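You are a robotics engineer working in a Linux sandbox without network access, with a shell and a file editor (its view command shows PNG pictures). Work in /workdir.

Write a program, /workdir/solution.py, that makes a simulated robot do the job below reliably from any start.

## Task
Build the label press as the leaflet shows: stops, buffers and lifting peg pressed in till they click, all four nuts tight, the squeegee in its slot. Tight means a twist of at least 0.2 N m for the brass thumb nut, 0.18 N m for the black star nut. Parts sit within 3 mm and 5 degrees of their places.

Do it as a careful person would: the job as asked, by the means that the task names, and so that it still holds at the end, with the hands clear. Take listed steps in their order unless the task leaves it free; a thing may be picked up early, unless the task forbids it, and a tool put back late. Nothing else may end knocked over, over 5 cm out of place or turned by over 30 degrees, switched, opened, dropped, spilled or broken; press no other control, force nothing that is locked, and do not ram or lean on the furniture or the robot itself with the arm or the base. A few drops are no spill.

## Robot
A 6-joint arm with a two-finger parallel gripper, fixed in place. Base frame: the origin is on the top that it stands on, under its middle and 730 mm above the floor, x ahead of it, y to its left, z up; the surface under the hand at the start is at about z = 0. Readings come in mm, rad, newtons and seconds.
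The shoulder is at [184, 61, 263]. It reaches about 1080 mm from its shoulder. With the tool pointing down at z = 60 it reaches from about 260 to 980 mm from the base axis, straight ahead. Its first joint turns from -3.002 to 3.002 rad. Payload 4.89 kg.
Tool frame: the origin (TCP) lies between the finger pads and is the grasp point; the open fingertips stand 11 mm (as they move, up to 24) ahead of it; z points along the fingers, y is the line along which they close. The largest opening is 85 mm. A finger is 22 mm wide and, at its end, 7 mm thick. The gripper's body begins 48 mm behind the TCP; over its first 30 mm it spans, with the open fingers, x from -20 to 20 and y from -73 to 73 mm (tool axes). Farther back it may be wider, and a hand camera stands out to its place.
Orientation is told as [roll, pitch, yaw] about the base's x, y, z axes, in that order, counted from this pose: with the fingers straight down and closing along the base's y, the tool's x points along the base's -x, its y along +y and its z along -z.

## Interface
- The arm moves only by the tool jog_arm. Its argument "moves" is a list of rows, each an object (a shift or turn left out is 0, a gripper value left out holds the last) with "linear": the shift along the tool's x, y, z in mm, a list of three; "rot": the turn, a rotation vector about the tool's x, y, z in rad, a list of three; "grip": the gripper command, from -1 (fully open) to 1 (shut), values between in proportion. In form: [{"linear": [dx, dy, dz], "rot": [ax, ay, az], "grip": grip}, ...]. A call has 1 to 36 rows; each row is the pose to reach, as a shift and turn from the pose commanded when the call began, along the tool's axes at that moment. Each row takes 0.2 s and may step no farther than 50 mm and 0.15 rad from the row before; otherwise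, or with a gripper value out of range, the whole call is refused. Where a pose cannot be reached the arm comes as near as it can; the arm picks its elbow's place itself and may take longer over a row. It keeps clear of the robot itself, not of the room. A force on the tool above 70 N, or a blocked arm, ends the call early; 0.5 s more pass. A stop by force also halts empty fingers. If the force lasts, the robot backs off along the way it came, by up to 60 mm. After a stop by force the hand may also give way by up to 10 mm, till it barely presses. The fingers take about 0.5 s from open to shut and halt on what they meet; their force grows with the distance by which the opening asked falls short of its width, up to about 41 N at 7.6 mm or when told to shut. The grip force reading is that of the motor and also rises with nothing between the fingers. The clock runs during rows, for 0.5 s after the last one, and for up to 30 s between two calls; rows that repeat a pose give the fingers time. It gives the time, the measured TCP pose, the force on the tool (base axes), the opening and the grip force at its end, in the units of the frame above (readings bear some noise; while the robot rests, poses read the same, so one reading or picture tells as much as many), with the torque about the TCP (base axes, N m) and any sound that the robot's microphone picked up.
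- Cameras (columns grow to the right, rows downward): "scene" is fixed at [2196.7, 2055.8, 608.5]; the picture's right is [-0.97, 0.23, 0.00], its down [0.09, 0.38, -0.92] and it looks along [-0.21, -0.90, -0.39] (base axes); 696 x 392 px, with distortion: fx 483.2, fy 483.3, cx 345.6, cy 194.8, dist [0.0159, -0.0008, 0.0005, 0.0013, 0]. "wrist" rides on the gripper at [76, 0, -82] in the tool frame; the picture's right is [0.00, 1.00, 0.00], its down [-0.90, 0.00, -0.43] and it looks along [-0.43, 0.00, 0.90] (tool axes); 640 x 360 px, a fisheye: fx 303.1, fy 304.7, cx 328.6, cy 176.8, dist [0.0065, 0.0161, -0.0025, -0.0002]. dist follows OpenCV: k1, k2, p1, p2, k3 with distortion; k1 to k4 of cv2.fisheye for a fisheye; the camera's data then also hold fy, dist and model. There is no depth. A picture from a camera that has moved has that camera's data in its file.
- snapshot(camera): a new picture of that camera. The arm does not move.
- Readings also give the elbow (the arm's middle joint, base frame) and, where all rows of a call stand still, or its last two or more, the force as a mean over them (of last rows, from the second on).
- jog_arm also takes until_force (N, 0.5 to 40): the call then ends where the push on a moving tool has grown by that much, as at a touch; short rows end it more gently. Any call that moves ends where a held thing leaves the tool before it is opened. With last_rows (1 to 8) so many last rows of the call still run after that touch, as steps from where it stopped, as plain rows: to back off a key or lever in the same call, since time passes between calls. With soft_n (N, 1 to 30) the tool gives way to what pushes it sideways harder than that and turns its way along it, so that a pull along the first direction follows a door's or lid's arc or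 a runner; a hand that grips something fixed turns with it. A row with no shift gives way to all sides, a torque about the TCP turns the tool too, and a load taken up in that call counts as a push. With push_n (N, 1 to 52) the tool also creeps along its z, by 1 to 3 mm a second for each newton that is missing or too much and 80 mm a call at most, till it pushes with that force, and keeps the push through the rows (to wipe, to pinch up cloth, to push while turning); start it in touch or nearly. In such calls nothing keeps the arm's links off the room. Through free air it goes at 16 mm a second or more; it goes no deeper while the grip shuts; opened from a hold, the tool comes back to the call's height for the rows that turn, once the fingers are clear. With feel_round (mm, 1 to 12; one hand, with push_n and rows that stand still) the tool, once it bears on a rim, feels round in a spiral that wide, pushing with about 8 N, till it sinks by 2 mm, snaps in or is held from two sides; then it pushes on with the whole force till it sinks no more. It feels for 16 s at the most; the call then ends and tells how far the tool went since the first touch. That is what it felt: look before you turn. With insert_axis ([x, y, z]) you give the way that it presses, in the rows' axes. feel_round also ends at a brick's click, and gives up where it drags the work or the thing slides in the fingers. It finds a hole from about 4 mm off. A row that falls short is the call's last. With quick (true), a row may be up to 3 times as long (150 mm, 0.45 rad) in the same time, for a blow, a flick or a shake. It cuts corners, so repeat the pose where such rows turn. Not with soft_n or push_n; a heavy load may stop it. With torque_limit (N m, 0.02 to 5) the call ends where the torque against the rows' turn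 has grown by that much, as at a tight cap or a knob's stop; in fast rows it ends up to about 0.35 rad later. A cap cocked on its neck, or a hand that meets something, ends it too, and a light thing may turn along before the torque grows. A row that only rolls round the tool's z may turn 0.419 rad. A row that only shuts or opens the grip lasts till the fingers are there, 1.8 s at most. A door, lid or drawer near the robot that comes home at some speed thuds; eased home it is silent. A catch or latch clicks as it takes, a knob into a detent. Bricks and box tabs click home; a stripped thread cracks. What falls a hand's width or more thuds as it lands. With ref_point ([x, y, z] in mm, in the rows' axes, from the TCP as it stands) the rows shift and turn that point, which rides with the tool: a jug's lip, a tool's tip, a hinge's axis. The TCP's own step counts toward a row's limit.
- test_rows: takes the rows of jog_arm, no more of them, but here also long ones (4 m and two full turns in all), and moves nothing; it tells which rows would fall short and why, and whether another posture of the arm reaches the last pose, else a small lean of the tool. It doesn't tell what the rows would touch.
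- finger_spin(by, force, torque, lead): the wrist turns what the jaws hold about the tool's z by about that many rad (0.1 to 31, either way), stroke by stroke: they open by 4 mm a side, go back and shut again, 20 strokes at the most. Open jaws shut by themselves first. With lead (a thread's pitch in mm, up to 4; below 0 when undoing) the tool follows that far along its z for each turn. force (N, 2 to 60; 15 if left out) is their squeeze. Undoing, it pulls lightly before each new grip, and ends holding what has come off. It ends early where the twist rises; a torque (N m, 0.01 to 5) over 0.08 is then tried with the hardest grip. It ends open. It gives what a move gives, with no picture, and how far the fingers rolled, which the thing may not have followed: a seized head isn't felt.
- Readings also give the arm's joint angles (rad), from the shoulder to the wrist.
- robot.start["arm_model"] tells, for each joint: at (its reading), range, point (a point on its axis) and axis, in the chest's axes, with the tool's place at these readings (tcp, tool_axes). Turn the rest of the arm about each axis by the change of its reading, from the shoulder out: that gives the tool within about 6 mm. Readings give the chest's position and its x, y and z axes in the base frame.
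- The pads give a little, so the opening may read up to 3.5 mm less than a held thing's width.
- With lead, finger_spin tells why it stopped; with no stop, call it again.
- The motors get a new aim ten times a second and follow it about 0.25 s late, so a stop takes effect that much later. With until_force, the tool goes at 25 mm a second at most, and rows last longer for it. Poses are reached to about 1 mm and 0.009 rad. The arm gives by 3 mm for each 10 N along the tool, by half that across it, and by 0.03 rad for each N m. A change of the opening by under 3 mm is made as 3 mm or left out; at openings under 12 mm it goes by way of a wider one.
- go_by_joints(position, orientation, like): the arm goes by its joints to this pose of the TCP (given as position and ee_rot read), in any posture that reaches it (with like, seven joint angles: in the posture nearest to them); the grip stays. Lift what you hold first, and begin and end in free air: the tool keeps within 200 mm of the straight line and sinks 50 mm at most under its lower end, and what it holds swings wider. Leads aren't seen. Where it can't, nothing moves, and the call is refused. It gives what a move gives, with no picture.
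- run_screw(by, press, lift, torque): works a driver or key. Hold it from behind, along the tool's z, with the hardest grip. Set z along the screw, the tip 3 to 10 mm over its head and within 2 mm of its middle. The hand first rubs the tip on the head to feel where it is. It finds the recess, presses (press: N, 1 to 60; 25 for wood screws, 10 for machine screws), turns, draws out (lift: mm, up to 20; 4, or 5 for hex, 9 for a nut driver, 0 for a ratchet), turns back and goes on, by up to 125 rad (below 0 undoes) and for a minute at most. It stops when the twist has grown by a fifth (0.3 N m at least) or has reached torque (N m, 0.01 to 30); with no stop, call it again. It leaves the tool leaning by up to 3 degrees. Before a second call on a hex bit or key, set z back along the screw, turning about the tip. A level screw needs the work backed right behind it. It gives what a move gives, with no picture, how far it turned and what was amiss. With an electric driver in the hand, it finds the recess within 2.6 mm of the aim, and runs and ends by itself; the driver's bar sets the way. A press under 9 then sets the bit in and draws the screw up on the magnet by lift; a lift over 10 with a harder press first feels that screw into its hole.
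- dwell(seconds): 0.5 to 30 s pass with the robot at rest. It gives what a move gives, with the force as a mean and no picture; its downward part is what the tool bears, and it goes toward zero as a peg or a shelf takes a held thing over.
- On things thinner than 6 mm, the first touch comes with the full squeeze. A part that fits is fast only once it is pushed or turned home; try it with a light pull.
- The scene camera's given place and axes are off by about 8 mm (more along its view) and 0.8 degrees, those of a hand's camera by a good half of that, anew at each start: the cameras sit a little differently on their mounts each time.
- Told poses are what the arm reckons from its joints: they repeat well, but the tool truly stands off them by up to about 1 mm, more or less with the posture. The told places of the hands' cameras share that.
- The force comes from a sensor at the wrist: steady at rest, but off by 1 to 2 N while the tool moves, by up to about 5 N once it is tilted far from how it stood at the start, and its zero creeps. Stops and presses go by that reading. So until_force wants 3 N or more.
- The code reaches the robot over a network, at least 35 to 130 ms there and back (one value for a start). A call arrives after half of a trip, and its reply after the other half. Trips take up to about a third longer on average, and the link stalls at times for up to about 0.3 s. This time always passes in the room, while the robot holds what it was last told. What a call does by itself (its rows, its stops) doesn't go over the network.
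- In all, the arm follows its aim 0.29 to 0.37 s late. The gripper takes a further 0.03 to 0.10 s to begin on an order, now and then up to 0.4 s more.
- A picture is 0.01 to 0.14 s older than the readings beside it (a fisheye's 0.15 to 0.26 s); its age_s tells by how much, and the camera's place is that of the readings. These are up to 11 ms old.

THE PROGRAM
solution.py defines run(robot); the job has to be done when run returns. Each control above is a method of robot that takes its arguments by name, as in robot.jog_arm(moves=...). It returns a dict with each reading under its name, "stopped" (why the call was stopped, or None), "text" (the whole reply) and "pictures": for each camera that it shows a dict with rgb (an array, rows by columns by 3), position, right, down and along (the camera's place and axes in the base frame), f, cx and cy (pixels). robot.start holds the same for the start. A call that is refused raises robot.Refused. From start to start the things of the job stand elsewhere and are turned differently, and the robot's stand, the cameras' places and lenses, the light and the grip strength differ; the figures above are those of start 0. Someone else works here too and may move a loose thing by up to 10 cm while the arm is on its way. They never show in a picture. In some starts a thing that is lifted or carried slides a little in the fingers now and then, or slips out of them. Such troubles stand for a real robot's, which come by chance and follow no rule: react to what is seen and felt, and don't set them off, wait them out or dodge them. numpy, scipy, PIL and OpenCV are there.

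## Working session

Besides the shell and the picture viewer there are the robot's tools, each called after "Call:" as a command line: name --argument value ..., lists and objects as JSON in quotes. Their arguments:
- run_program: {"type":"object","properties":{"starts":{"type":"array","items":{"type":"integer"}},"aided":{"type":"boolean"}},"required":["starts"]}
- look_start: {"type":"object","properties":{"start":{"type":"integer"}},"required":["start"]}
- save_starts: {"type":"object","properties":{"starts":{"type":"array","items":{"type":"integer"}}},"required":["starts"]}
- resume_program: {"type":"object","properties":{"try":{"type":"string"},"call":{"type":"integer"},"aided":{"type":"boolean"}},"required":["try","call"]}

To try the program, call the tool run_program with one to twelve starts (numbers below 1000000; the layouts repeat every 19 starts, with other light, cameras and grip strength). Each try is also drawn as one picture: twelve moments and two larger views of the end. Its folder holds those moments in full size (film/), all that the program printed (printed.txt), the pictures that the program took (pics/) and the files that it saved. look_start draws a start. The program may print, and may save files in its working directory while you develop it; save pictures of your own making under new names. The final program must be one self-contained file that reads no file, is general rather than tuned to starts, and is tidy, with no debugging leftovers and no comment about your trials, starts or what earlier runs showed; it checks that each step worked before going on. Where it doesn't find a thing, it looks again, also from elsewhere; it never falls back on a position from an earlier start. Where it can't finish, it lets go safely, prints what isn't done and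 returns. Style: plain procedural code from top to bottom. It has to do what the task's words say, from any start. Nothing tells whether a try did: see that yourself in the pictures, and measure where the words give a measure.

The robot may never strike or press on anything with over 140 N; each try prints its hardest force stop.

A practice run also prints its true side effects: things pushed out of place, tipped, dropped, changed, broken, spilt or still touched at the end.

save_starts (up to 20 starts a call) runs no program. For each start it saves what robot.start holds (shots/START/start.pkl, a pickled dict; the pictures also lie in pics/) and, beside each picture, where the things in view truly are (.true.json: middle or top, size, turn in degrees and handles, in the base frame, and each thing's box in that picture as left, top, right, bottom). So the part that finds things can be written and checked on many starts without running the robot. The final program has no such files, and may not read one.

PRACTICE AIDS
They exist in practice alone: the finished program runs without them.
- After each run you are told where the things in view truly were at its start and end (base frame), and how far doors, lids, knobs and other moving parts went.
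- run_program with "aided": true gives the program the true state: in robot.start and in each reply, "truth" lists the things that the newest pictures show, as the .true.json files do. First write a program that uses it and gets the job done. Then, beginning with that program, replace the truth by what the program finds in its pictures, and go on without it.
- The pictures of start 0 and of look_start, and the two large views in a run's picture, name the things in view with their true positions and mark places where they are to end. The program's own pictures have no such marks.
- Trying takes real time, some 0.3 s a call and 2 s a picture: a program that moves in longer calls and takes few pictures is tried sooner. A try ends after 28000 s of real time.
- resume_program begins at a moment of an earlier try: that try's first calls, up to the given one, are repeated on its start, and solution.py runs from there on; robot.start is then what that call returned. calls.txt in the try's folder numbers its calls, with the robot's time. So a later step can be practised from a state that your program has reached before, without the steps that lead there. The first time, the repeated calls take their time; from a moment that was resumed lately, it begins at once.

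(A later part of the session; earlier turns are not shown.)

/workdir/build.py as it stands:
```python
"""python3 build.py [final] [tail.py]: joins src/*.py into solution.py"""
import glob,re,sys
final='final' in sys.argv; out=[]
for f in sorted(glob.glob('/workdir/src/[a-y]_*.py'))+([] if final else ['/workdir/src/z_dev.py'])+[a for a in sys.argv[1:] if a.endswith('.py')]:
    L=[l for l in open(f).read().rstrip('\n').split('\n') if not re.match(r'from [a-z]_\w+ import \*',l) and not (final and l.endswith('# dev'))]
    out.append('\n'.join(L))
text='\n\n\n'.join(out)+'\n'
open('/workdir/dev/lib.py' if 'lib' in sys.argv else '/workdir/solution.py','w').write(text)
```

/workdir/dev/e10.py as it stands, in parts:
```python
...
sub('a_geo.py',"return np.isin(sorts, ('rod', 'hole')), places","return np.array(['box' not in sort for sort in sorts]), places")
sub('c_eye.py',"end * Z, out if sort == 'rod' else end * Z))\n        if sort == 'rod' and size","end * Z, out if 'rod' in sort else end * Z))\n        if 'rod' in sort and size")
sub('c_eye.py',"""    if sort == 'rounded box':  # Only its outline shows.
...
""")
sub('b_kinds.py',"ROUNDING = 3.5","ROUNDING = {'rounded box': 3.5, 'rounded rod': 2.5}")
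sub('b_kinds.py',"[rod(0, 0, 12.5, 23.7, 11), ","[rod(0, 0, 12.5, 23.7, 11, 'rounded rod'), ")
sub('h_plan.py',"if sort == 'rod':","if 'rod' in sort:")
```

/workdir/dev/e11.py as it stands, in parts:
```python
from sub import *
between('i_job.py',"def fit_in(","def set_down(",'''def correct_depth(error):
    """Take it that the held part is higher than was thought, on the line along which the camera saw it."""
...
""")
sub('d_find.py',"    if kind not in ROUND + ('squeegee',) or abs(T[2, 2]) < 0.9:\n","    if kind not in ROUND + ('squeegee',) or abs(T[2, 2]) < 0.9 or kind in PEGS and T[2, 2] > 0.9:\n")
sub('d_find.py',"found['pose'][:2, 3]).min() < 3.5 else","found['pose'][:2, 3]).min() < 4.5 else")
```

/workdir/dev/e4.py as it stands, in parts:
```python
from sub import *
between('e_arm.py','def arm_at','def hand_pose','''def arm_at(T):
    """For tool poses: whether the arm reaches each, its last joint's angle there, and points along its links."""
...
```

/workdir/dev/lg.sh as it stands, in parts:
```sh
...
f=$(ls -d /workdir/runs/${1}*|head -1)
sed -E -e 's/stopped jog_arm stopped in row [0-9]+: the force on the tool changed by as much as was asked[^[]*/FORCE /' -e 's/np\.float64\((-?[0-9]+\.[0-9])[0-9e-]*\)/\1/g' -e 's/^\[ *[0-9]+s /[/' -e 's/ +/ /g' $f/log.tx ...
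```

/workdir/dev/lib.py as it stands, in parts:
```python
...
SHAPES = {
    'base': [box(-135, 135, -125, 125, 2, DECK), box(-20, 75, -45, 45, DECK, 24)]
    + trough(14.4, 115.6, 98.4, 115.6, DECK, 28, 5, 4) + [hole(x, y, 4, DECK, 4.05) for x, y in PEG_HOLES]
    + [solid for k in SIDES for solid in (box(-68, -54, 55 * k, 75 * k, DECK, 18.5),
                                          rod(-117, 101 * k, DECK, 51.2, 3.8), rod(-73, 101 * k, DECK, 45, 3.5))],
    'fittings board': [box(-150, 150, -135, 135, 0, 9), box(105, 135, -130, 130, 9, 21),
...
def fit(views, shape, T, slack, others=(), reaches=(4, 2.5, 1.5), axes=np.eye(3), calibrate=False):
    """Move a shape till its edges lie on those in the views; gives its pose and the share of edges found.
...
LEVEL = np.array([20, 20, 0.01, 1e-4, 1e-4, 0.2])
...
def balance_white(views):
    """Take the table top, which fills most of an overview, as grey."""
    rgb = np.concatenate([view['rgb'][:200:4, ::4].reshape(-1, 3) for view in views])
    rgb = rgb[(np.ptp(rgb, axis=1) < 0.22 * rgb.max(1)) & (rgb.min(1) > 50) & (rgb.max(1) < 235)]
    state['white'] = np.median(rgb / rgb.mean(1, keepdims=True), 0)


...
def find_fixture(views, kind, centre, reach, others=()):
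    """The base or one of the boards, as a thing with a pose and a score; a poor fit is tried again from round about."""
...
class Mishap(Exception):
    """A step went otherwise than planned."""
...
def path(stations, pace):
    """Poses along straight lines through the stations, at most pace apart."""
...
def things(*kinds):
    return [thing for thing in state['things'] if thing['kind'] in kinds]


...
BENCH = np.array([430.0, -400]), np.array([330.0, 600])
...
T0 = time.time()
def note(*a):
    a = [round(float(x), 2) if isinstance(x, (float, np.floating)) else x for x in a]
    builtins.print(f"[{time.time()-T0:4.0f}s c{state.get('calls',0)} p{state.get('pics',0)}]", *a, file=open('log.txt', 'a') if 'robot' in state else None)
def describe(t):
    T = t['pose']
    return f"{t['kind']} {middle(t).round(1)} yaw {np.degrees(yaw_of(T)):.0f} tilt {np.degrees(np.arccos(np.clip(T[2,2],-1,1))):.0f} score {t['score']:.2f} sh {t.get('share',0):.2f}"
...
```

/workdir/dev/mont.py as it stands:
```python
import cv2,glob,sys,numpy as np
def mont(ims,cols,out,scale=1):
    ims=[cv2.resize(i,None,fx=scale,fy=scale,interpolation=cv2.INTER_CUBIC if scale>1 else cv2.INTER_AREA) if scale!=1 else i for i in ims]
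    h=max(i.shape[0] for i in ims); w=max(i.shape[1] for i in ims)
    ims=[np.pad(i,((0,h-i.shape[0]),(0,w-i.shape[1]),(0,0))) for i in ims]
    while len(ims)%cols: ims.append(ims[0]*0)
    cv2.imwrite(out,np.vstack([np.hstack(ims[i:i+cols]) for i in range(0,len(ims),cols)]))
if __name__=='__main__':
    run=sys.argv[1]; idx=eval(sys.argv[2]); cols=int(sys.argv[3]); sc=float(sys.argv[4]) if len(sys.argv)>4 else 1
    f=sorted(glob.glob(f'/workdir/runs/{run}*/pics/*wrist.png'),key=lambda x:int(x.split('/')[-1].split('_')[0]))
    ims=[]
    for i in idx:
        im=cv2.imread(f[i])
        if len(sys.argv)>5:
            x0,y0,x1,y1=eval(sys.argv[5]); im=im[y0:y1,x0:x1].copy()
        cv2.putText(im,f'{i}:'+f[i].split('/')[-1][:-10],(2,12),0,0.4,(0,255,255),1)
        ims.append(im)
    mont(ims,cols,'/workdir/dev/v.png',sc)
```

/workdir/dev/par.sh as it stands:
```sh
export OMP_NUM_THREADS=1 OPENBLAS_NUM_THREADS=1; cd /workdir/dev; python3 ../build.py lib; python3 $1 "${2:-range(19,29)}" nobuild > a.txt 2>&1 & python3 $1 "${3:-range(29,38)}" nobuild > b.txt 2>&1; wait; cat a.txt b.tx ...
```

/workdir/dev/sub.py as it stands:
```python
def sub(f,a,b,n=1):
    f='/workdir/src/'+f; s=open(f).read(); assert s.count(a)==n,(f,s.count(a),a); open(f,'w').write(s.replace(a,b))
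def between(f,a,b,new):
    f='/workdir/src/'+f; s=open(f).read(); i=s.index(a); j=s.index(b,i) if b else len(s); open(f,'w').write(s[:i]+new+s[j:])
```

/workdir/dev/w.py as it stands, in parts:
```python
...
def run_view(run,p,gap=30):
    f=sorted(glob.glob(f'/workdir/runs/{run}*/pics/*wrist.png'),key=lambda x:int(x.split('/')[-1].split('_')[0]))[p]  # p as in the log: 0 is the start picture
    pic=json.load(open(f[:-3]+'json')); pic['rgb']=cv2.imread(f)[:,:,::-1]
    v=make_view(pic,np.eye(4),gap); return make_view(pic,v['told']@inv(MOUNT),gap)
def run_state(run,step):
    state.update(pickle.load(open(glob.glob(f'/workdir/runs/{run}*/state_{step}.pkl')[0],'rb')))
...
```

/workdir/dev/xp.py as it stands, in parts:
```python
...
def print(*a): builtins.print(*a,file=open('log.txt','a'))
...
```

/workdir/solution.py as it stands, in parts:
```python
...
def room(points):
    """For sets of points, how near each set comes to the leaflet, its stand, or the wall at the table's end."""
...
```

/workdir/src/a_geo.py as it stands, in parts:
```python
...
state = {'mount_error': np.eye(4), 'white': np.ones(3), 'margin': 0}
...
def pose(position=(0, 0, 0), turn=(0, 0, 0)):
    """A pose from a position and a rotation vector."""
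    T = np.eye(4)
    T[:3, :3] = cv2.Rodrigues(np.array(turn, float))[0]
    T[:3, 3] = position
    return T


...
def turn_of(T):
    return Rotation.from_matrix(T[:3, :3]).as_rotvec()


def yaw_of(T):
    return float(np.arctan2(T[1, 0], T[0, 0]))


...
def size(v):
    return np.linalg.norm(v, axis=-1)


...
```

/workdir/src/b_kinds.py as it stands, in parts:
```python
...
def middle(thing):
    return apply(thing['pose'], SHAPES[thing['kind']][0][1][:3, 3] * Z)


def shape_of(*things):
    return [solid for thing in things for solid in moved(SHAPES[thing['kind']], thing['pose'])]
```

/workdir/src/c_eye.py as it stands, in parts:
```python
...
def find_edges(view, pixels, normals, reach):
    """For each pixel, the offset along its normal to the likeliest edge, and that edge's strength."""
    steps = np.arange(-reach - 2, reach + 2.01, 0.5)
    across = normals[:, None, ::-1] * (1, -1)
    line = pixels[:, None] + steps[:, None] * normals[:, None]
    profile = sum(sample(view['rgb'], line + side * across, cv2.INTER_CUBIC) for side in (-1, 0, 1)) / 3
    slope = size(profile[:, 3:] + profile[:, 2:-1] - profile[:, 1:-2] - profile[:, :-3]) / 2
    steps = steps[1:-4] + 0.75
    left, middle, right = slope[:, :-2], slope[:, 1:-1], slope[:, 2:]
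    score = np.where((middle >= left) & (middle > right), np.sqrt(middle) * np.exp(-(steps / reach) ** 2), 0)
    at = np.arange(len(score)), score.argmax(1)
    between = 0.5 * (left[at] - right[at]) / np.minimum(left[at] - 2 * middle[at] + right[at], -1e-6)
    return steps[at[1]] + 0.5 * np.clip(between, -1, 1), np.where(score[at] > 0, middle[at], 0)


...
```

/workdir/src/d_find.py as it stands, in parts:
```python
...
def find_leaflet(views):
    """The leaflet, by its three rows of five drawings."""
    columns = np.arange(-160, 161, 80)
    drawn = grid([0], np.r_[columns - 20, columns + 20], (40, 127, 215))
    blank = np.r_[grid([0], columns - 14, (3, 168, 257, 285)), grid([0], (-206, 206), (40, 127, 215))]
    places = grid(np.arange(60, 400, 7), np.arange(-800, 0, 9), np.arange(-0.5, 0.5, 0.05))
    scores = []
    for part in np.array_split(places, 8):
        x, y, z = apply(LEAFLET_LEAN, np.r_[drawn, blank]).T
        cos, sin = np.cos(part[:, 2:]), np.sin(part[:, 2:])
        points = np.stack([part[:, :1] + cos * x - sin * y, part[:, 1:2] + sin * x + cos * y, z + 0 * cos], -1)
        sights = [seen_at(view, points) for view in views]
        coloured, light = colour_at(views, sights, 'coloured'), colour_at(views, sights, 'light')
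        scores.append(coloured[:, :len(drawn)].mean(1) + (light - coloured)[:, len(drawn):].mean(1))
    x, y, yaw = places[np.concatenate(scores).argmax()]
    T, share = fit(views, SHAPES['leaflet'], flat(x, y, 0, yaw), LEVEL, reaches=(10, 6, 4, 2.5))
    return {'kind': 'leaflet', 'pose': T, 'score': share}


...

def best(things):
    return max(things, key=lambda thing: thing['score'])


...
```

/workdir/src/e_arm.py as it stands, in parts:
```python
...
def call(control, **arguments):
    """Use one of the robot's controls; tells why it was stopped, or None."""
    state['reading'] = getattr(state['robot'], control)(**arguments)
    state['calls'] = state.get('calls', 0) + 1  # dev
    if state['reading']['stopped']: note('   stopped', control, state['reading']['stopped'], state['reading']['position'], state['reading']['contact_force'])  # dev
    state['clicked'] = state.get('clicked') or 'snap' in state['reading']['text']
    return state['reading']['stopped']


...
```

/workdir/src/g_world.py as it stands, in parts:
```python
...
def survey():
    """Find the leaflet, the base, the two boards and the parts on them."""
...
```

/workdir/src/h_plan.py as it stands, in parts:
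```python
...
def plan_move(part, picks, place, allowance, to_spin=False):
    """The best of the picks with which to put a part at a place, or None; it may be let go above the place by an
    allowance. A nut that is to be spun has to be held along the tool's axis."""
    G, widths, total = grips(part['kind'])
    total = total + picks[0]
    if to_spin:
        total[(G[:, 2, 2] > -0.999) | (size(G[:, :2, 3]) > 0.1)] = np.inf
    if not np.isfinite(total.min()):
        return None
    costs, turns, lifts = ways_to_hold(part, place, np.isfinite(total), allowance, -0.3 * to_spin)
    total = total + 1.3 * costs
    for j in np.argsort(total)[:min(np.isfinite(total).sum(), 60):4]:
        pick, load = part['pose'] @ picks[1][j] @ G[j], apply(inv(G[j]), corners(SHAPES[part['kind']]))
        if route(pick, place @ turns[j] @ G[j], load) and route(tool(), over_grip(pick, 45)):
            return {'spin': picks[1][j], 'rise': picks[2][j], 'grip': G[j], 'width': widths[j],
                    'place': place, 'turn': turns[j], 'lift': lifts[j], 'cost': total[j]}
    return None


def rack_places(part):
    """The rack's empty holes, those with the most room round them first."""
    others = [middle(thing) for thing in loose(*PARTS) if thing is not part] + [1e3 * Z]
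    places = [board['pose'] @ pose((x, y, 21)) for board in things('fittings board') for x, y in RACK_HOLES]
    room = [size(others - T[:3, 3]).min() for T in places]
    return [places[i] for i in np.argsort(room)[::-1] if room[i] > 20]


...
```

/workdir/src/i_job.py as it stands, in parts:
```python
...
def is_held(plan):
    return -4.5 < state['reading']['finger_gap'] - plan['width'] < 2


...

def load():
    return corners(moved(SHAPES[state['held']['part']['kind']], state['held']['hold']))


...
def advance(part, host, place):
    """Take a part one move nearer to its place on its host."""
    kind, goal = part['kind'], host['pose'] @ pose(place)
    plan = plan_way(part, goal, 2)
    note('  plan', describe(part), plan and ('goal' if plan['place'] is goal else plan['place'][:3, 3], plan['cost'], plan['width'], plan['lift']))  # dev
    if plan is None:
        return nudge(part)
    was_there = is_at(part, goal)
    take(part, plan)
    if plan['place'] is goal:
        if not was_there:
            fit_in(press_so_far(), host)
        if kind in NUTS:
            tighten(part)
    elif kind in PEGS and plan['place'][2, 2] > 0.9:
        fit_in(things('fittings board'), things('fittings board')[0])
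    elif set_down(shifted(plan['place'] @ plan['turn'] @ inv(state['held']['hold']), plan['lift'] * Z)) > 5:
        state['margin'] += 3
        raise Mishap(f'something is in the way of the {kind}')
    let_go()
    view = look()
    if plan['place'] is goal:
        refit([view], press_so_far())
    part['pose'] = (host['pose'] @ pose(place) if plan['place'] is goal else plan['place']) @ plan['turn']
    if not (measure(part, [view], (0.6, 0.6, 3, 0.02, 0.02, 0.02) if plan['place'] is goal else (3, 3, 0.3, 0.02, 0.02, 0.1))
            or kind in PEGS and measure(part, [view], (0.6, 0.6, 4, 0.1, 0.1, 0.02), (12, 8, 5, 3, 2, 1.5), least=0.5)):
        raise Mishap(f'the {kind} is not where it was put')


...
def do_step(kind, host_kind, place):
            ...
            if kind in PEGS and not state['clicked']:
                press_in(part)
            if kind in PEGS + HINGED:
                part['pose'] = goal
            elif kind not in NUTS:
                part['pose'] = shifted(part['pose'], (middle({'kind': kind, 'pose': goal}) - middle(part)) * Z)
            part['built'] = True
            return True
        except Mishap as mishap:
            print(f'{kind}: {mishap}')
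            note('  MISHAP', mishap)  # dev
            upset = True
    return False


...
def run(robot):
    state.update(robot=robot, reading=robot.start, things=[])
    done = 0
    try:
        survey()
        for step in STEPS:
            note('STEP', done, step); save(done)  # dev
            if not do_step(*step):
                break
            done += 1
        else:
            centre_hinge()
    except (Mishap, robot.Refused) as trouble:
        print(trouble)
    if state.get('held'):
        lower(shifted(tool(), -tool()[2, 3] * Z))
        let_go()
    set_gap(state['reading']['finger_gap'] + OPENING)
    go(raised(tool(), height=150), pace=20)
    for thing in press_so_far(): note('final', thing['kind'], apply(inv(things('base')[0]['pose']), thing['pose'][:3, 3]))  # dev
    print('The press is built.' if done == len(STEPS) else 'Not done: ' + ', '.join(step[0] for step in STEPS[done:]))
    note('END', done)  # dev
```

```bash
cd /workdir; for f in runs/0{3[0-9],40}_start*/log.txt; do echo -n "$(echo $f | cut -d/ -f2) "; grep -m1 " base \[" $f | sed -E 's/^\[[^]]*\] //; s/ +/ /g'; done | awk 'NF>3' | tail -42 | cut -d']' -f2- | paste - - | cut -c1-200; cd dev; cat > t1.py <<'E'
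from w import *
run='040_start89'
V=[run_view(run,p,85) for p in range(1,12)]
balance_white(V[:4])
base=find_fixture(V[:4],'base',*BENCH); print(describe(base))
T=base['pose']
for i in range(5):
    T,share=fit(V,SHAPES['base'],T,LEVEL,reaches=(14,10,7,5,3,2,1.5),calibrate=True)
    print(T[:3,3],yaw_of(T),share,state['mount_error'][:3,3],turn_of(state['mount_error'])*1000,[round(fit([v],SHAPES['base'],T,LEVEL*1e-3,reaches=(1.5,))[1],2) for v in V])
E
python3 t1.py
```

```text
 [-0.04 -0.27 -1.51] 0.86	 [ 0.06 -0.28 -1.84] 0.86
 0.0 0.9 [ 0.72 2.49 -0.75] [-0.13 -3.76 4.01]	 0.0 0.9 [-0.96 2.05 -5.03] [-5.12 11.88 -3.92]
 3.12 0.82 [-4.74 5.4 -9.18] [9.23 9.39 2.06]	 1.65 0.8 [ 1.96 0.08 -15.48] [-2.63 -2.55 -7.1 ]
 0.0 0.88 [-2.8 1.79 -4.98] [-3.26 -3.29 6.8 ]	 0.0 0.89 [ 1.53 1.29 -11.77] [-3.46 3.73 -6.26]
 -0.0 0.84 [-4.8 -1.13 -5.63] [ 1.5 4.58 -6.31]	 0.0 0.88 [ 4.41 2.14 -3.47] [-5.08 3.3 -0.82]
 0.0 0.87 [ 3.87 -0.45 1.11] [-17.86 6.24 0.67]	 0.0 0.86 [-2.56 1.06 -0.04] [-5.82 3.38 -3.26]
 0.0 0.84 [ 2.82 0.35 -4.82] [-4.58 2.11 -1.39]	 0.0 0.88 [-1.27 -4.14 -6.73] [-4.43 3.23 4.15]
 0.0 0.88 [-2.99 -0.02 -2.99] [-4.78 19.78 -7.02]	 0.0 0.88 [ 0.19 -1.78 -4.27] [-5.34 3.47 -0.89]
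 -0.0 0.79 [-1.54 0.12 3.08] [ 2.71 2.93 -1.61]	 0.0 0.9 [-0.01 3.48 -0.88] [-8.42 9.73 -4.42]
 0.0 0.88 [ 0.61 3.28 -6.11] [-2.25 3.82 10.05]	 0.0 0.77 [ 1.89 -3.52 0.3 ] [-3.39 5.97 -7.65]
 0.0 0.86 [-4.72 0.73 2.71] [-2.43 4.55 3.14]	 0.0 0.88 [ 0.32 -1.76 -4.15] [-5.39 3.09 -0.71]
 0.0 0.81 [-1.63 0.08 2.99] [ 2.43 3.37 -3.01]	 0.0 0.87 [-2.14 -0.18 -0.61] [ 2.36 -3.31 -6.54]
 0.0 0.89 [-1.92 1.62 2.59] [1.8 7.66 2.21]	 3.12 0.85 [-2.52 0.57 -0.74] [ 3.54 -1.98 -14.87]
 1.65 0.88 [-3.29 0.23 -4.36] [ 1.99 2.93 -8.21]	 0.0 0.88 [-1.97 -0.01 -0.47] [ 2.79 -3.89 -6.94]
 0.0 0.86 [ 1.51 -1.67 -8.14] [ 7.15 -4.25 -10.39]	 -0.0 0.89 [ 3.03 -5.08 -3.61] [-12.15 -2.35 -2.78]
 -0.0 0.87 [-3.43 3.5 4.06] [ 3.9 3.19 -8.26]	 -0.0 0.89 [ 0.85 -3.43 -7.26] [ 1.29 -2.7 -3.52]
 0.0 0.82 [-0.2 3.6 -6.2] [-1.25 2.69 -2.31]	 -0.0 0.88 [ 0.9 -3.38 -7.16] [ 1.47 -2.95 -3.09]
 0.0 0.85 [-0.39 3.68 -6.12] [-0.87 3.29 -1.15]	 0.0 0.84 [-2.12 3.12 8.44] [-9.72 2.17 -5.44]
 0.0 0.82 [ 3.32 3.85 -3.63] [ 2.21 3.73 -0.66]	 0.0 0.84 [ 0.59 -3.05 -5.6 ] [ 8.09 2.42 -1.47]
 0.0 0.57 [-0.39 6.11 -8.85] [-5.35 7.85 -4.72]	
base [ 429.5 -445.6    8. ] yaw -0 tilt 0 score 0.45 sh 0.00
[ 440.34 -441.16   -0.  ] 0.0002218803019000321 0.5752206776351456 [-0.39  6.1  -8.86] [-5.41  7.83 -4.66] [0.81, 0.88, 0.82, 0.85, 0.82, 0.83, 0.36, 0.35, 0.26, 0.16, 0.35]
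[ 442.57 -438.7    -0.  ] 0.000587120937451804 0.8325186039888199 [ 2.01  8.25 -8.87] [-5.63  7.83 -4.66] [0.8, 0.87, 0.85, 0.85, 0.79, 0.83, 0.89, 0.8, 0.81, 0.81, 0.86]
[ 442.57 -438.7    -0.  ] 0.0005777566658199416 0.8328938811574466 [ 2.01  8.25 -8.87] [-5.63  7.83 -4.66] [0.8, 0.88, 0.84, 0.85, 0.79, 0.83, 0.89, 0.8, 0.81, 0.81, 0.86]
[ 442.57 -438.7    -0.  ] 0.0005841791733285288 0.8329943758888133 [ 2.01  8.25 -8.87] [-5.63  7.83 -4.66] [0.8, 0.87, 0.85, 0.85, 0.79, 0.83, 0.89, 0.8, 0.81, 0.81, 0.86]
[ 442.57 -438.7    -0.  ] 0.0005881185469510499 0.8328200154238726 [ 2.01  8.25 -8.87] [-5.63  7.82 -4.66] [0.8, 0.87, 0.85, 0.85, 0.79, 0.83, 0.89, 0.8, 0.81, 0.81, 0.86]
```

```bash
cd /workdir/dev; cat > cal.py <<'E'
from w import *
rng=np.random.default_rng(len(sys.argv[1]))
for run in eval(sys.argv[1]):
    V=[run_view(run,p,85) for p in range(1,12)]
    run_state(run,0); T=things('base')[0]['pose']
    T,s=fit(V,SHAPES['base'],T,LEVEL,reaches=(14,10,7,5,3,2,1.5),calibrate=True); E0=state['mount_error']; T0=T
    for k in range(6):
        a=rng.uniform(0,6.3); r=(10,14,18)[k%3]
        state['mount_error']=start=E0@pose((r*np.cos(a),r*np.sin(a),rng.normal()*9),rng.normal(size=3)*0.009)
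        base=find_fixture(V[:4],'base',*BENCH); out=[]
        for reaches in ((14,10,7,5,3,2,1.5),(22,22,16,12,9,7,5,3,2,1.5)):
            state['mount_error']=start; T=base['pose']; sh=[]; t=time.time()
            for i in range(4):
                T,share=fit(V,SHAPES['base'],T,LEVEL,reaches=reaches,calibrate=True); sh.append(round(share,2))
                if size(T[:3,3]-T0[:3,3])<0.3: break
            out.append(f'{sh} {"ok" if size(T[:3,3]-T0[:3,3])<0.3 else "BAD"}')
        print(run,r,round(base['score'],2),round(size(base['pose'][:3,3]-T0[:3,3])),*out,sep=' | ',flush=True)
E
bash par.sh cal.py "['040_start89','040_start84','039_start76']" "['040_start88', '036_start77','040_start86']"
```

```text
040_start89 | 10 | 0.39 | 10 | [0.57, 0.83] ok | [0.83] ok
040_start89 | 14 | 0.57 | 14 | [0.83] ok | [0.83] ok
040_start89 | 18 | 0.66 | 15 | [0.48, 0.48, 0.49, 0.49] BAD | [0.54, 0.83] ok
040_start89 | 10 | 0.49 | 10 | [0.83] ok | [0.83] ok
040_start89 | 14 | 0.39 | 15 | [0.46, 0.83] ok | [0.83] ok
040_start89 | 18 | 0.33 | 20 | [0.49, 0.49, 0.49, 0.49] BAD | [0.49, 0.49, 0.49, 0.49] BAD
040_start84 | 10 | 0.44 | 16 | [0.48, 0.88] ok | [0.88] ok
040_start84 | 14 | 0.36 | 15 | [0.52, 0.88] ok | [0.88] ok
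040_start84 | 18 | 0.45 | 20 | [0.49, 0.54, 0.56, 0.88] ok | [0.88] ok
040_start84 | 10 | 0.67 | 12 | [0.59, 0.88] ok | [0.88] ok
040_start84 | 14 | 0.63 | 16 | [0.45, 0.88] ok | [0.88] ok
040_start84 | 18 | 0.47 | 15 | [0.48, 0.57, 0.88] ok | [0.88] ok
039_start76 | 10 | 0.4 | 6 | [0.88] ok | [0.88] ok
039_start76 | 14 | 0.48 | 10 | [0.62, 0.88] ok | [0.88] ok
039_start76 | 18 | 0.53 | 17 | [0.44, 0.47, 0.49, 0.88] ok | [0.88] ok
039_start76 | 10 | 0.56 | 21 | [0.47, 0.5, 0.58, 0.88] ok | [0.88] ok
039_start76 | 14 | 0.78 | 19 | [0.51, 0.53, 0.88] ok | [0.88] ok
039_start76 | 18 | 0.28 | 28 | [0.49, 0.49, 0.49, 0.5] BAD | [0.49, 0.49, 0.49, 0.49] BAD
040_start88 | 10 | 0.55 | 14 | [0.46, 0.47, 0.48, 0.57] BAD | [0.84] ok
040_start88 | 14 | 0.56 | 11 | [0.54, 0.84] ok | [0.84] ok
040_start88 | 18 | 0.63 | 18 | [0.49, 0.49, 0.49, 0.49] BAD | [0.49, 0.49, 0.49, 0.49] BAD
040_start88 | 10 | 0.48 | 9 | [0.84] ok | [0.84] ok
040_start88 | 14 | 0.44 | 20 | [0.43, 0.47, 0.47, 0.47] BAD | [0.84] ok
040_start88 | 18 | 0.46 | 21 | [0.42, 0.42, 0.42, 0.42] BAD | [0.43, 0.42, 0.42, 0.42] BAD
036_start77 | 10 | 0.76 | 11 | [0.9] ok | [0.9] ok
036_start77 | 14 | 0.4 | 13 | [0.59, 0.9] ok | [0.9] ok
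036_start77 | 18 | 0.44 | 17 | [0.43, 0.43, 0.51, 0.9] ok | [0.9] ok
036_start77 | 10 | 0.42 | 10 | [0.9] ok | [0.9] ok
036_start77 | 14 | 0.47 | 16 | [0.49, 0.56, 0.89] ok | [0.9] ok
036_start77 | 18 | 0.6 | 15 | [0.49, 0.61, 0.89] ok | [0.9] ok
040_start86 | 10 | 0.42 | 21 | [0.48, 0.54, 0.84] ok | [0.84] ok
040_start86 | 14 | 0.35 | 15 | [0.52, 0.84] ok | [0.84] ok
040_start86 | 18 | 0.49 | 21 | [0.41, 0.41, 0.41, 0.41] BAD | [0.45, 0.84] ok
040_start86 | 10 | 0.64 | 16 | [0.51, 0.84] ok | [0.84] ok
040_start86 | 14 | 0.36 | 8 | [0.84] ok | [0.84] ok
040_start86 | 18 | 0.47 | 13 | [0.49, 0.84] ok | [0.84] ok
```

```bash
cd /workdir; cat > dev/ed.py <<'E'
import sys; sys.path.insert(0,'/workdir/dev')
from sub import *
between('g_world.py',"    T, share = fit(views + close","def survey():","""    for _ in range(3):
        base['pose'], share = fit(views + close, SHAPES['base'], base['pose'], LEVEL,
                                  reaches=(22, 22, 16, 12, 9, 7, 5, 3, 2, 1.5), calibrate=True)
        note('base', base['pose'][:3, 3], yaw_of(base['pose']), share, state['mount_error'][:3, 3], turn_of(state['mount_error']) * 1000)  # dev
        if share > 0.72:
            break
    if share < 0.55:
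        raise Mishap('the base could not be measured')
    return dict(base, built=True)


""")
E
python3 dev/ed.py; ls shots; python3 - <<'E'
import json,glob
for n in (8,27,46,65,84):
    for f in glob.glob(f'/workdir/shots/{n}/**/*.true.json',recursive=True):
        d=json.load(open(f)); d=d if isinstance(d,list) else d.get('things',d)
        for t in d:
            if 'leaflet' in str(t.get('name','')): print(n,f.split('/')[-1],t)
E
for r in 039 040; do grep -m1 "leaflet" runs/${r}_start84/log.txt; done; grep "stopped" runs/040_start84/log.txt | grep -v "as much as was asked\|finger_spin\|sank" | cut -c1-250;  grep "stopped" runs/040_start85/log.txt | grep -v "as much as was asked\|finger_spin\|sank" | cut -c1-250
```

```text
0
1
10
11
12
13
14
15
16
17
18
2
3
4
5
6
7
8
9
[ 287s c53 p26] leaflet [ 202.4 -397.1  135.2] yaw -16 tilt 0 score 0.57 sh 0.00
[ 269s c53 p26] leaflet [ 202.2 -396.8  135.2] yaw -16 tilt 0 score 0.56 sh 0.00
[ 608s c212 p47]    stopped jog_arm stopped in row 2: the force on the tool passed its limit at 70 N (the readings are from after the stop); the commanded pose is now the measured one [424.0, -498.0, 49.6] [-0.1, -0.7, 1.6]
[ 771s c249 p68]    stopped jog_arm stopped in row 3: the force on the tool passed its limit at 70 N (the readings are from after the stop); the commanded pose is now the measured one [426.0, -497.0, 49.8] [0.0, -0.4, 1.9]
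```

View /workdir/runs/040_start84/film.png

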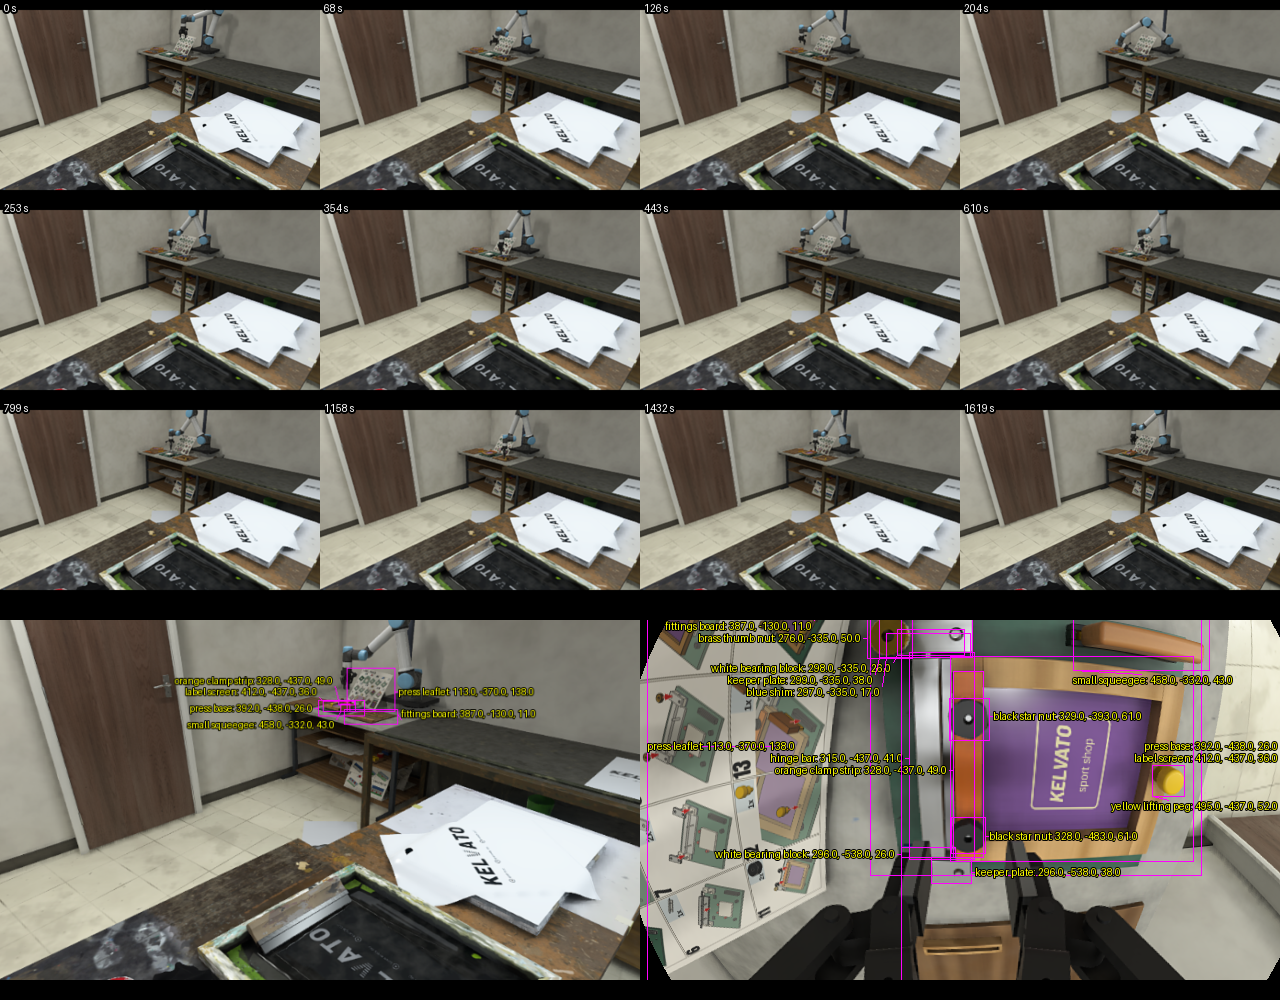

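```bash
cd /workdir; for s in 84 85; do grep -B12 -A3 "passed its limit" runs/040_start$s/log.txt | sed -E 's/^\[ *[0-9]+s //; s/ +/ /g' | cut -c1-130; echo; done; grep -B5 -A12 "MISHAP the fingers did not get down beside the star" runs/040_start85/log.txt | grep -v "refit\|stopped" | sed -E 's/^\[ *[0-9]+s //; s/ +/ /g' | cut -c1-150
```

```text
c193 p45] gap 13.6 13.7 [0.3, 0.3, 0.9]
c197 p46] refit base 3 [ 0.33 -0.14 0.21] [-0.88 0.39 2.41] 0.91
c197 p46] measure stop [ 0.36 0.06 -0.03] [-0.62 -0.1 0. ] 0.54 0.74 0.54
c199 p46] fit_in 0 (0, 0) left 4.01 depth 4.05 [0.0, 1.5, 0.3] [-0.22, -0.05, 0.03]
c202 p47] refit base 3 [0. 0.03 0.1 ] [-0.35 0.52 0.66] 0.91
c202 p47] measure stop [-0.1 0.17 0.59] [-2.83 -0.4 0. ] 0.76 0.81 0.88
c207 p47] stopped jog_arm stopped in row 6: the force on the tool changed by as much as was asked; the commanded pose now lies on 
c207 p47] press [0. 0. 0.] [ 423.7 -497.8 50.9] False
c208 p47] press [ 0.5 -0.4 3. ] [ 423.2 -497.5 50.7] False
c209 p47] press [0.3 1.3 7.9] [ 423.8 -498.2 50.3] False
c210 p47] press [-0.5 -0.4 10.4] [ 424. -498.1 50.2] False
c211 p47] press [ 0.6 1.4 14.8] [ 423.9 -498.5 49.5] False
c212 p47] stopped jog_arm stopped in row 2: the force on the tool passed its limit at 70 N (the readings are from after the stop);
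c214 p47] STEP 3 ('buffer', 'base', (104, -60, 14.0))
c214 p47] plan buffer [507.1 -64.5 27.5] yaw -0 tilt 0 score 0.96 sh 1.00 ('goal', np.float64(0.37334298731629034), np.float64(18.
c219 p48] measure buffer [-0.05 0.08 -0.01] [ 1.16 -1.98 -0. ] 0.96 1.0 0.93

c229 p66] pick short 0.81 [-0.1, 1.6, -0.1]
c231 p66] gap 13.7 13.7 [0.5, 1.1, -0.7]
c235 p67] refit base 3 [0.16 0.01 0.29] [ 1.17 -0.08 -0.27] 0.79
c235 p67] measure stop [-0.18 -0.08 -0.07] [-0.1 -0.43 -0. ] 0.53 0.64 0.67
c237 p67] fit_in 0 (0, 0) left 3.66 depth 3.69 [0.1, 0.9, 0.3] [-0.13, 0.01, -0.01]
c240 p68] refit base 3 [ 0.13 0.13 -0.27] [ 0.94 -0.28 0.54] 0.81
c240 p68] measure stop [0.09 0.09 0.95] [1.71 1.71 0. ] 0.91 0.98 0.87
c245 p68] stopped jog_arm stopped in row 5: the force on the tool changed by as much as was asked; the commanded pose now lies on 
c245 p68] press [0. 0. 0.] [ 426. -495.5 51.3] False
c246 p68] press [0.8 0.5 3.8] [ 425.5 -496. 51. ] False
c247 p68] press [ 0.3 -0.4 8.1] [ 425.9 -496.4 50.7] False
c248 p68] press [-0.2 0.8 10.9] [ 426.3 -496.8 50.2] False
c249 p68] stopped jog_arm stopped in row 3: the force on the tool passed its limit at 70 N (the readings are from after the stop);
c251 p68] STEP 3 ('buffer', 'base', (104, -60, 14.0))
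c251 p68] plan buffer [ 501.5 -107.2 27.5] yaw 0 tilt 0 score 0.97 sh 1.00 ('goal', np.float64(0.3611625812609316), np.float64(18.
c256 p69] measure buffer [ 0.2 0.67 -0.02] [-1.18 -0.19 -0.01] 0.92 1.0 0.84

c513 p112] STEP 16 ('star nut', 'hinge bar', (31, -45, 34))
c513 p112] plan star nut [444.4 -58.5 20. ] yaw 0 tilt 0 score 0.81 sh 0.87 ('goal', np.float64(0.5050131511253743), np.float64(25.2), np.float64(-0.0
c517 p113] measure star nut [ 0.17 0.21 -0.01] [ 0.21 3.98 -0.01] 0.78 0.84 0.86
c519 p113] pick short 5.93 [-0.7, 0.2, 0.8]
c519 p113] MISHAP the fingers did not get down beside the star nut
c529 p117] measure star nut [0.33 0.5 0.09] [-6.4 3.37 0.02] 0.72 0.75 0.93
c541 p123] board fittings board [ 384. -138.5 4.5] yaw 5 tilt 0 score 0.95 sh 0.00
c541 p123] plan star nut [444.7 -57.7 20. ] yaw 0 tilt 0 score 0.80 sh 0.85 ('goal', np.float64(0.5043939962277983), np.float64(25.2), np.float64(-0.0
c545 p124] measure star nut [ 0.17 0.1 -0. ] [2.69 3.08 0. ] 0.75 0.83 0.82
c547 p124] pick short 0.13 [-0.2, -0.1, 0.9]
c548 p124] gap 25.2 25.2 [-0.1, -0.1, 1.1]
c551 p125] measure star nut [ 0.08 -0.05 0. ] [ 0.1 0.27 -0. ] 0.65 0.73 0.8
```

```bash
cd /workdir; grep -H "passed its limit" runs/*/log.txt | sed -E 's/runs\///; s/\/log.txt:\[ *[0-9]+s//; s/ +/ /g; s/stopped jog_arm stopped in//; s/: the force on the tool passed its limit//; s/\(the readings.*measured one//' ; ls runs | wc -l; for f in $(grep -l "passed its limit" runs/03[0-9]*/log.txt); do grep -B3 "passed its limit" $f | sed -E 's/^\[ *[0-9]+s //; s/ +/ /g' | cut -c1-70; done
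```

```text
023_start30 c378 p106]  row 23 at 70 N  [298.6, -912.4, 187.7] [-0.7, 3.1, -0.9]
023_start30 c460 p146]  row 23 at 70 N  [296.0, -912.1, 186.5] [0.8, 3.3, 0.6]
023_start30 c544 p186]  row 23 at 94 N  [299.6, -917.8, 187.5] [1.0, 1.2, -0.4]
023_start30 c626 p226]  row 23 at 70 N  [297.8, -912.1, 186.7] [-0.7, 5.1, -0.3]
023_start30 c708 p266]  row 23 at 70 N  [298.0, -912.0, 189.1] [-0.2, 0.4, 0.8]
023_start30 c790 p306]  row 23 at 130 N  [295.5, -915.0, 188.6] [0.4, 0.2, 0.3]
023_start30 c1033 p393]  row 11 at 70 N  [330.1, -911.5, 188.7] [0.7, 0.4, 1.1]
023_start30 c1131 p441]  row 11 at 70 N  [327.2, -911.1, 187.2] [-0.2, 6.3, 1.1]
023_start30 c1231 p489]  row 11 at 70 N  [326.9, -910.9, 188.2] [1.1, 0.6, 1.0]
023_start30 c1329 p537]  row 11 at 70 N  [332.2, -911.7, 187.7] [-0.2, 4.8, -0.2]
025_start22 c479 p100]  row 2 at 70 N  [498.3, -328.6, 92.5] [0.0, -1.9, 0.8]
027_start49 c147 p41]  row 3 at 70 N  [473.2, -400.5, 49.3] [-0.2, -0.6, 2.5]
027_start55 c233 p48]  row 14 at 70 N  [299.5, -288.3, 39.9] [-0.6, 0.4, 0.9]
032_start58 c252 p67]  row 3 at 70 N  [545.7, -449.2, 39.6] [0.9, -0.7, 1.8]
032_start58 c254 p67]  row 3 at 70 N  [545.5, -449.4, 38.8] [0.3, 0.7, 1.4]
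032_start58 c256 p67]  row 3 at 70 N  [545.9, -449.6, 38.8] [0.3, 0.7, 4.0]
032_start58 c257 p67]  row 2 at 70 N  [545.7, -449.7, 38.8] [0.1, 0.6, 1.1]
032_start58 c261 p67]  row 3 at 70 N  [545.5, -448.9, 38.9] [-1.9, 1.7, 1.5]
032_start59 c82 p30]  row 3 at 70 N  [517.1, -406.6, 36.6] [-6.4, -1.6, -1.1]
032_start59 c137 p39]  row 1 at 70 N  [514.8, -451.8, 38.9] [-2.3, -0.4, 1.7]
032_start59 c139 p39]  row 3 at 70 N  [515.3, -451.8, 38.9] [-4.5, -1.2, -0.4]
032_start59 c143 p39]  row 2 at 70 N  [515.5, -451.9, 38.8] [-5.7, -0.4, 0.2]
032_start61 c295 p65]  row 21 at 70 N  [346.9, -539.5, 37.6] [0.3, 0.1, 0.3]
032_start61 c312 p68]  row 21 at 70 N  [345.8, -337.0, 38.0] [0.2, 0.5, 0.0]
032_start61 c313 p68]  row 1 at 70 N  [345.6, -336.4, 37.3] [0.5, 0.2, 0.1]
033_start68 c134 p35]  row 3 at 70 N  [471.9, -399.0, 49.8] [-1.2, -1.9, 1.9]
034_start73 c171 p42]  row 2 at 70 N  [469.9, -507.3, 41.1] [-0.2, -0.4, 2.4]
034_start83 c179 p40]  row 5 at 70 N  [474.3, -499.0, 49.1] [-0.2, 1.1, 3.2]
040_start84 c212 p47]  row 2 at 70 N  [424.0, -498.0, 49.6] [-0.1, -0.7, 1.6]
040_start85 c249 p68]  row 3 at 70 N  [426.0, -497.0, 49.8] [0.0, -0.4, 1.9]
130
c249 p67] press [-2.5 1.5 21.3] [ 546.3 -449. 46.4] False
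c250 p67] press [ 3.2 -3.5 18.2] [ 546.4 -450.5 44.4] False
c251 p67] press [ 1.5 -4.4 11.4] [ 546.8 -450.3 38.7] False
c252 p67] stopped jog_arm stopped in row 3: the force on the tool pass
c252 p67] press [ 0.9 -1.2 1.4] [ 545.7 -449.2 39.6] False
c253 p67] press [-2.3 4.8 7.6] [ 546. -449.6 38.7] False
c254 p67] stopped jog_arm stopped in row 3: the force on the tool pass
c254 p67] press [0.3 0.2 1. ] [ 545.5 -449.4 38.8] False
c255 p67] press [-0.1 0.3 4.2] [ 545.7 -449.7 38.7] False
c256 p67] stopped jog_arm stopped in row 3: the force on the tool pass
c256 p67] press [0.3 0.2 3.6] [ 545.9 -449.6 38.8] False
c257 p67] stopped jog_arm stopped in row 2: the force on the tool pass
--
c258 p67] press [-0.5 0.6 4.4] [ 545.8 -449.9 38.8] False
c259 p67] press [-1.9 2.4 9.3] [ 545.8 -449.9 38.7] False
c260 p67] press [-0.3 2.5 13.1] [ 545.7 -449.9 38.7] False
c261 p67] stopped jog_arm stopped in row 3: the force on the tool pass
c79 p30] measure stop [ 0.07 -0.62 -0.34] [ 0.01 -0.05 -0. ] 0.48 0.58
c81 p30] fit_in 0 (0, 0) left 3.24 depth 3.79 [-4.1, -0.3, -2.2] [0.06
c81 p30] press [0. 0. 0.] [ 515.6 -406.4 36. ] False
c82 p30] stopped jog_arm stopped in row 3: the force on the tool passe
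--
c135 p39] fit_in 0 (0, 0) left 3.3 depth 3.94 [-3.4, -0.8, -1.6] [0.08
c135 p39] press [0. 0. 0.] [ 514.5 -451.5 39.3] False
c136 p39] press [-1.3 0.4 -0.2] [ 514.7 -451.6 39.1] False
c137 p39] stopped jog_arm stopped in row 1: the force on the tool pass
c137 p39] press [1.1 0.4 3.3] [ 514.8 -451.8 38.9] False
c138 p39] press [-2.9 -0.6 1.3] [ 515.4 -451.8 38.9] False
c139 p39] stopped jog_arm stopped in row 3: the force on the tool pass
--
c140 p39] press [-1.9 1.1 4.6] [ 515.5 -451.8 38.8] False
c141 p39] press [-2.9 -1.1 2.6] [ 515.6 -451.7 38.9] False
c142 p39] press [-5.8 -0.1 5.2] [ 515.8 -451.8 38.8] False
c143 p39] stopped jog_arm stopped in row 2: the force on the tool pass
c289 p64] gap 26.0 26.0 [0.0, -0.4, 0.8]
c293 p65] refit base [-0.57 0.81 0.01] [ 0.03 -0.07 0.37] 0.86
c293 p65] measure shim [ 0.42 -0.47 0.01] [ 0.03 -2.58 0. ] 0.85 0.85 
c295 p65] stopped jog_arm stopped in row 21: the force on the tool pas
--
c306 p67] gap 26.0 26.0 [-0.1, -0.1, 0.2]
c310 p68] refit base [ 0.27 -0.12 -0.33] [ 0.22 -0.68 -0.54] 0.9
c310 p68] measure shim [ 0.53 -0.16 0.02] [-0.31 -2.07 1.86] 0.84 0.86
c312 p68] stopped jog_arm stopped in row 21: the force on the tool pas
c312 p68] fit_in 0 (0, 0) left 1.66 depth 1.52 [0.2, 0.5, 0.0] [-0.06,
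c313 p68] stopped jog_arm stopped in row 1: the force on the tool pass
c131 p35] press [-0.7 -0.1 8.7] [ 472.6 -398.3 49.9] False
c132 p35] press [-1.4 0.2 11.4] [ 472.7 -398.4 49.7] False
c133 p35] press [-2.1 1.4 16.7] [ 472.1 -399. 49.1] False
c134 p35] stopped jog_arm stopped in row 3: the force on the tool pass
c168 p42] measure stop [-0.03 0.22 0.13] [-0.99 0.02 0. ] 0.74 0.87 0.
c170 p42] stopped jog_arm stopped in row 5: the force on the tool chan
c170 p42] fit_in 0 (0, 0) left 7.61 depth 3.6 [-0.2, -0.7, 1.6] [-0.05
c171 p42] stopped jog_arm stopped in row 2: the force on the tool pass
c176 p40] press [-0.6 3.6 41.3] [ 474.6 -499.3 48.7] False
c177 p40] press [-1.9 4.6 45.6] [ 474.6 -499.3 48.7] False
c178 p40] press [-1.7 3.7 50.4] [ 474.7 -499.3 48.7] False
c179 p40] stopped jog_arm stopped in row 5: the force on the tool pass
```

```bash
cd /workdir; cat > dev/ed.py <<'E'
import sys; sys.path.insert(0,'/workdir/dev')
from sub import *
sub('h_plan.py',", 'lift': lifts[j], 'cost': total[j]}",", 'lift': lifts[j]}")
sub('i_job.py',"plan['cost'], plan['width']","plan['width']")
sub('h_plan.py',"""    room = [size(others - T[:3, 3]).min() for T in places]
    return [places[i] for i in np.argsort(room)[::-1] if room[i] > 20]""","""    gaps = [size(others - T[:3, 3]).min() for T in places]
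    return [places[i] for i in np.argsort(gaps)[::-1] if gaps[i] > 20]""")
sub('d_find.py',"    blank = np.r_[grid","    plain = np.r_[grid")
sub('d_find.py',"np.r_[drawn, blank]","np.r_[drawn, plain]")
sub('d_find.py',"""def best(things):
    return max(things,""","""def best(found):
    return max(found,""")
sub('b_kinds.py',"""def shape_of(*things):
    return [solid for thing in things for""","""def shape_of(*group):
    return [solid for thing in group for""")
sub('c_eye.py',"left, middle, right = slope","left, peak, right = slope")
sub('c_eye.py',"(middle >= left) & (middle > right), np.sqrt(middle)","(peak >= left) & (peak > right), np.sqrt(peak)")
sub('c_eye.py',"2 * middle[at] + right[at]","2 * peak[at] + right[at]")
sub('c_eye.py',"np.where(score[at] > 0, middle[at], 0)","np.where(score[at] > 0, peak[at], 0)")
sub('i_job.py',"def load():\n","def held_points():\n")
sub('i_job.py',"load())","held_points())",2)
sub('e_arm.py',"""    state['reading'] = getattr(state['robot'], control)(**arguments)
""","""    try:
        state['reading'] = getattr(state['robot'], control)(**arguments)
    except state['robot'].Refused as refusal:
        raise Mishap(f'the robot refused: {refusal}') from None
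""")
sub('i_job.py',"    except (Mishap, robot.Refused) as trouble:\n        print(trouble)","    except Mishap as mishap:\n        print(mishap)")
E
python3 dev/ed.py; python3 build.py final; cat > dev/unused.py <<'E'
import ast,collections
src=open('/workdir/solution.py').read(); t=ast.parse(src)
loads=collections.Counter(n.id for n in ast.walk(t) if isinstance(n,ast.Name) and isinstance(n.ctx,ast.Load))
top=[]
for n in t.body:
    if isinstance(n,(ast.FunctionDef,ast.ClassDef)): top.append(n.name)
    elif isinstance(n,ast.Assign): top+=[m.id for x in n.targets for m in ast.walk(x) if isinstance(m,ast.Name)]
print('unused top',[n for n in top if not loads[n]], 'dups',[k for k,v in collections.Counter(top).items() if v>1])
import builtins
for f in ast.walk(t):
    if isinstance(f,ast.FunctionDef):
        L={n.id for n in ast.walk(f) if isinstance(n,ast.Name) and isinstance(n.ctx,ast.Load)}
        S={n.id for n in ast.walk(f) if isinstance(n,ast.Name) and isinstance(n.ctx,ast.Store)}|{a.arg for a in ast.walk(f) if isinstance(a,ast.arg)}
        if S-L-{'_'}: print('unused local',f.name,S-L-{'_'})
        if S&set(top): print('shadow',f.name,S&set(top))
allS={n.id for n in ast.walk(t) if isinstance(n,ast.Name) and isinstance(n.ctx,ast.Store)}|{a.arg for a in ast.walk(t) if isinstance(a,ast.arg)}|{f.name for f in ast.walk(t) if isinstance(f,(ast.FunctionDef,ast.ExceptHandler))}
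print('undefined',set(loads)-allS-set(top)-set(dir(builtins))-{'np','cv2','functools','inv','Rotation'})
print('lines',src.count('\n'),'long',[(i+1,len(l)) for i,l in enumerate(src.split('\n')) if len(l)>130])
E
python3 dev/unused.py; python3 build.py
```

```text
unused top ['on_level', 'run'] dups []
shadow arm_at {'rise'}
unused local search {'found'}
shadow grips {'touch'}
shadow tighten {'nut'}
undefined set()
lines 1609 long [(640, 132), (1008, 138), (1110, 132), (1386, 140), (1437, 136)]
```

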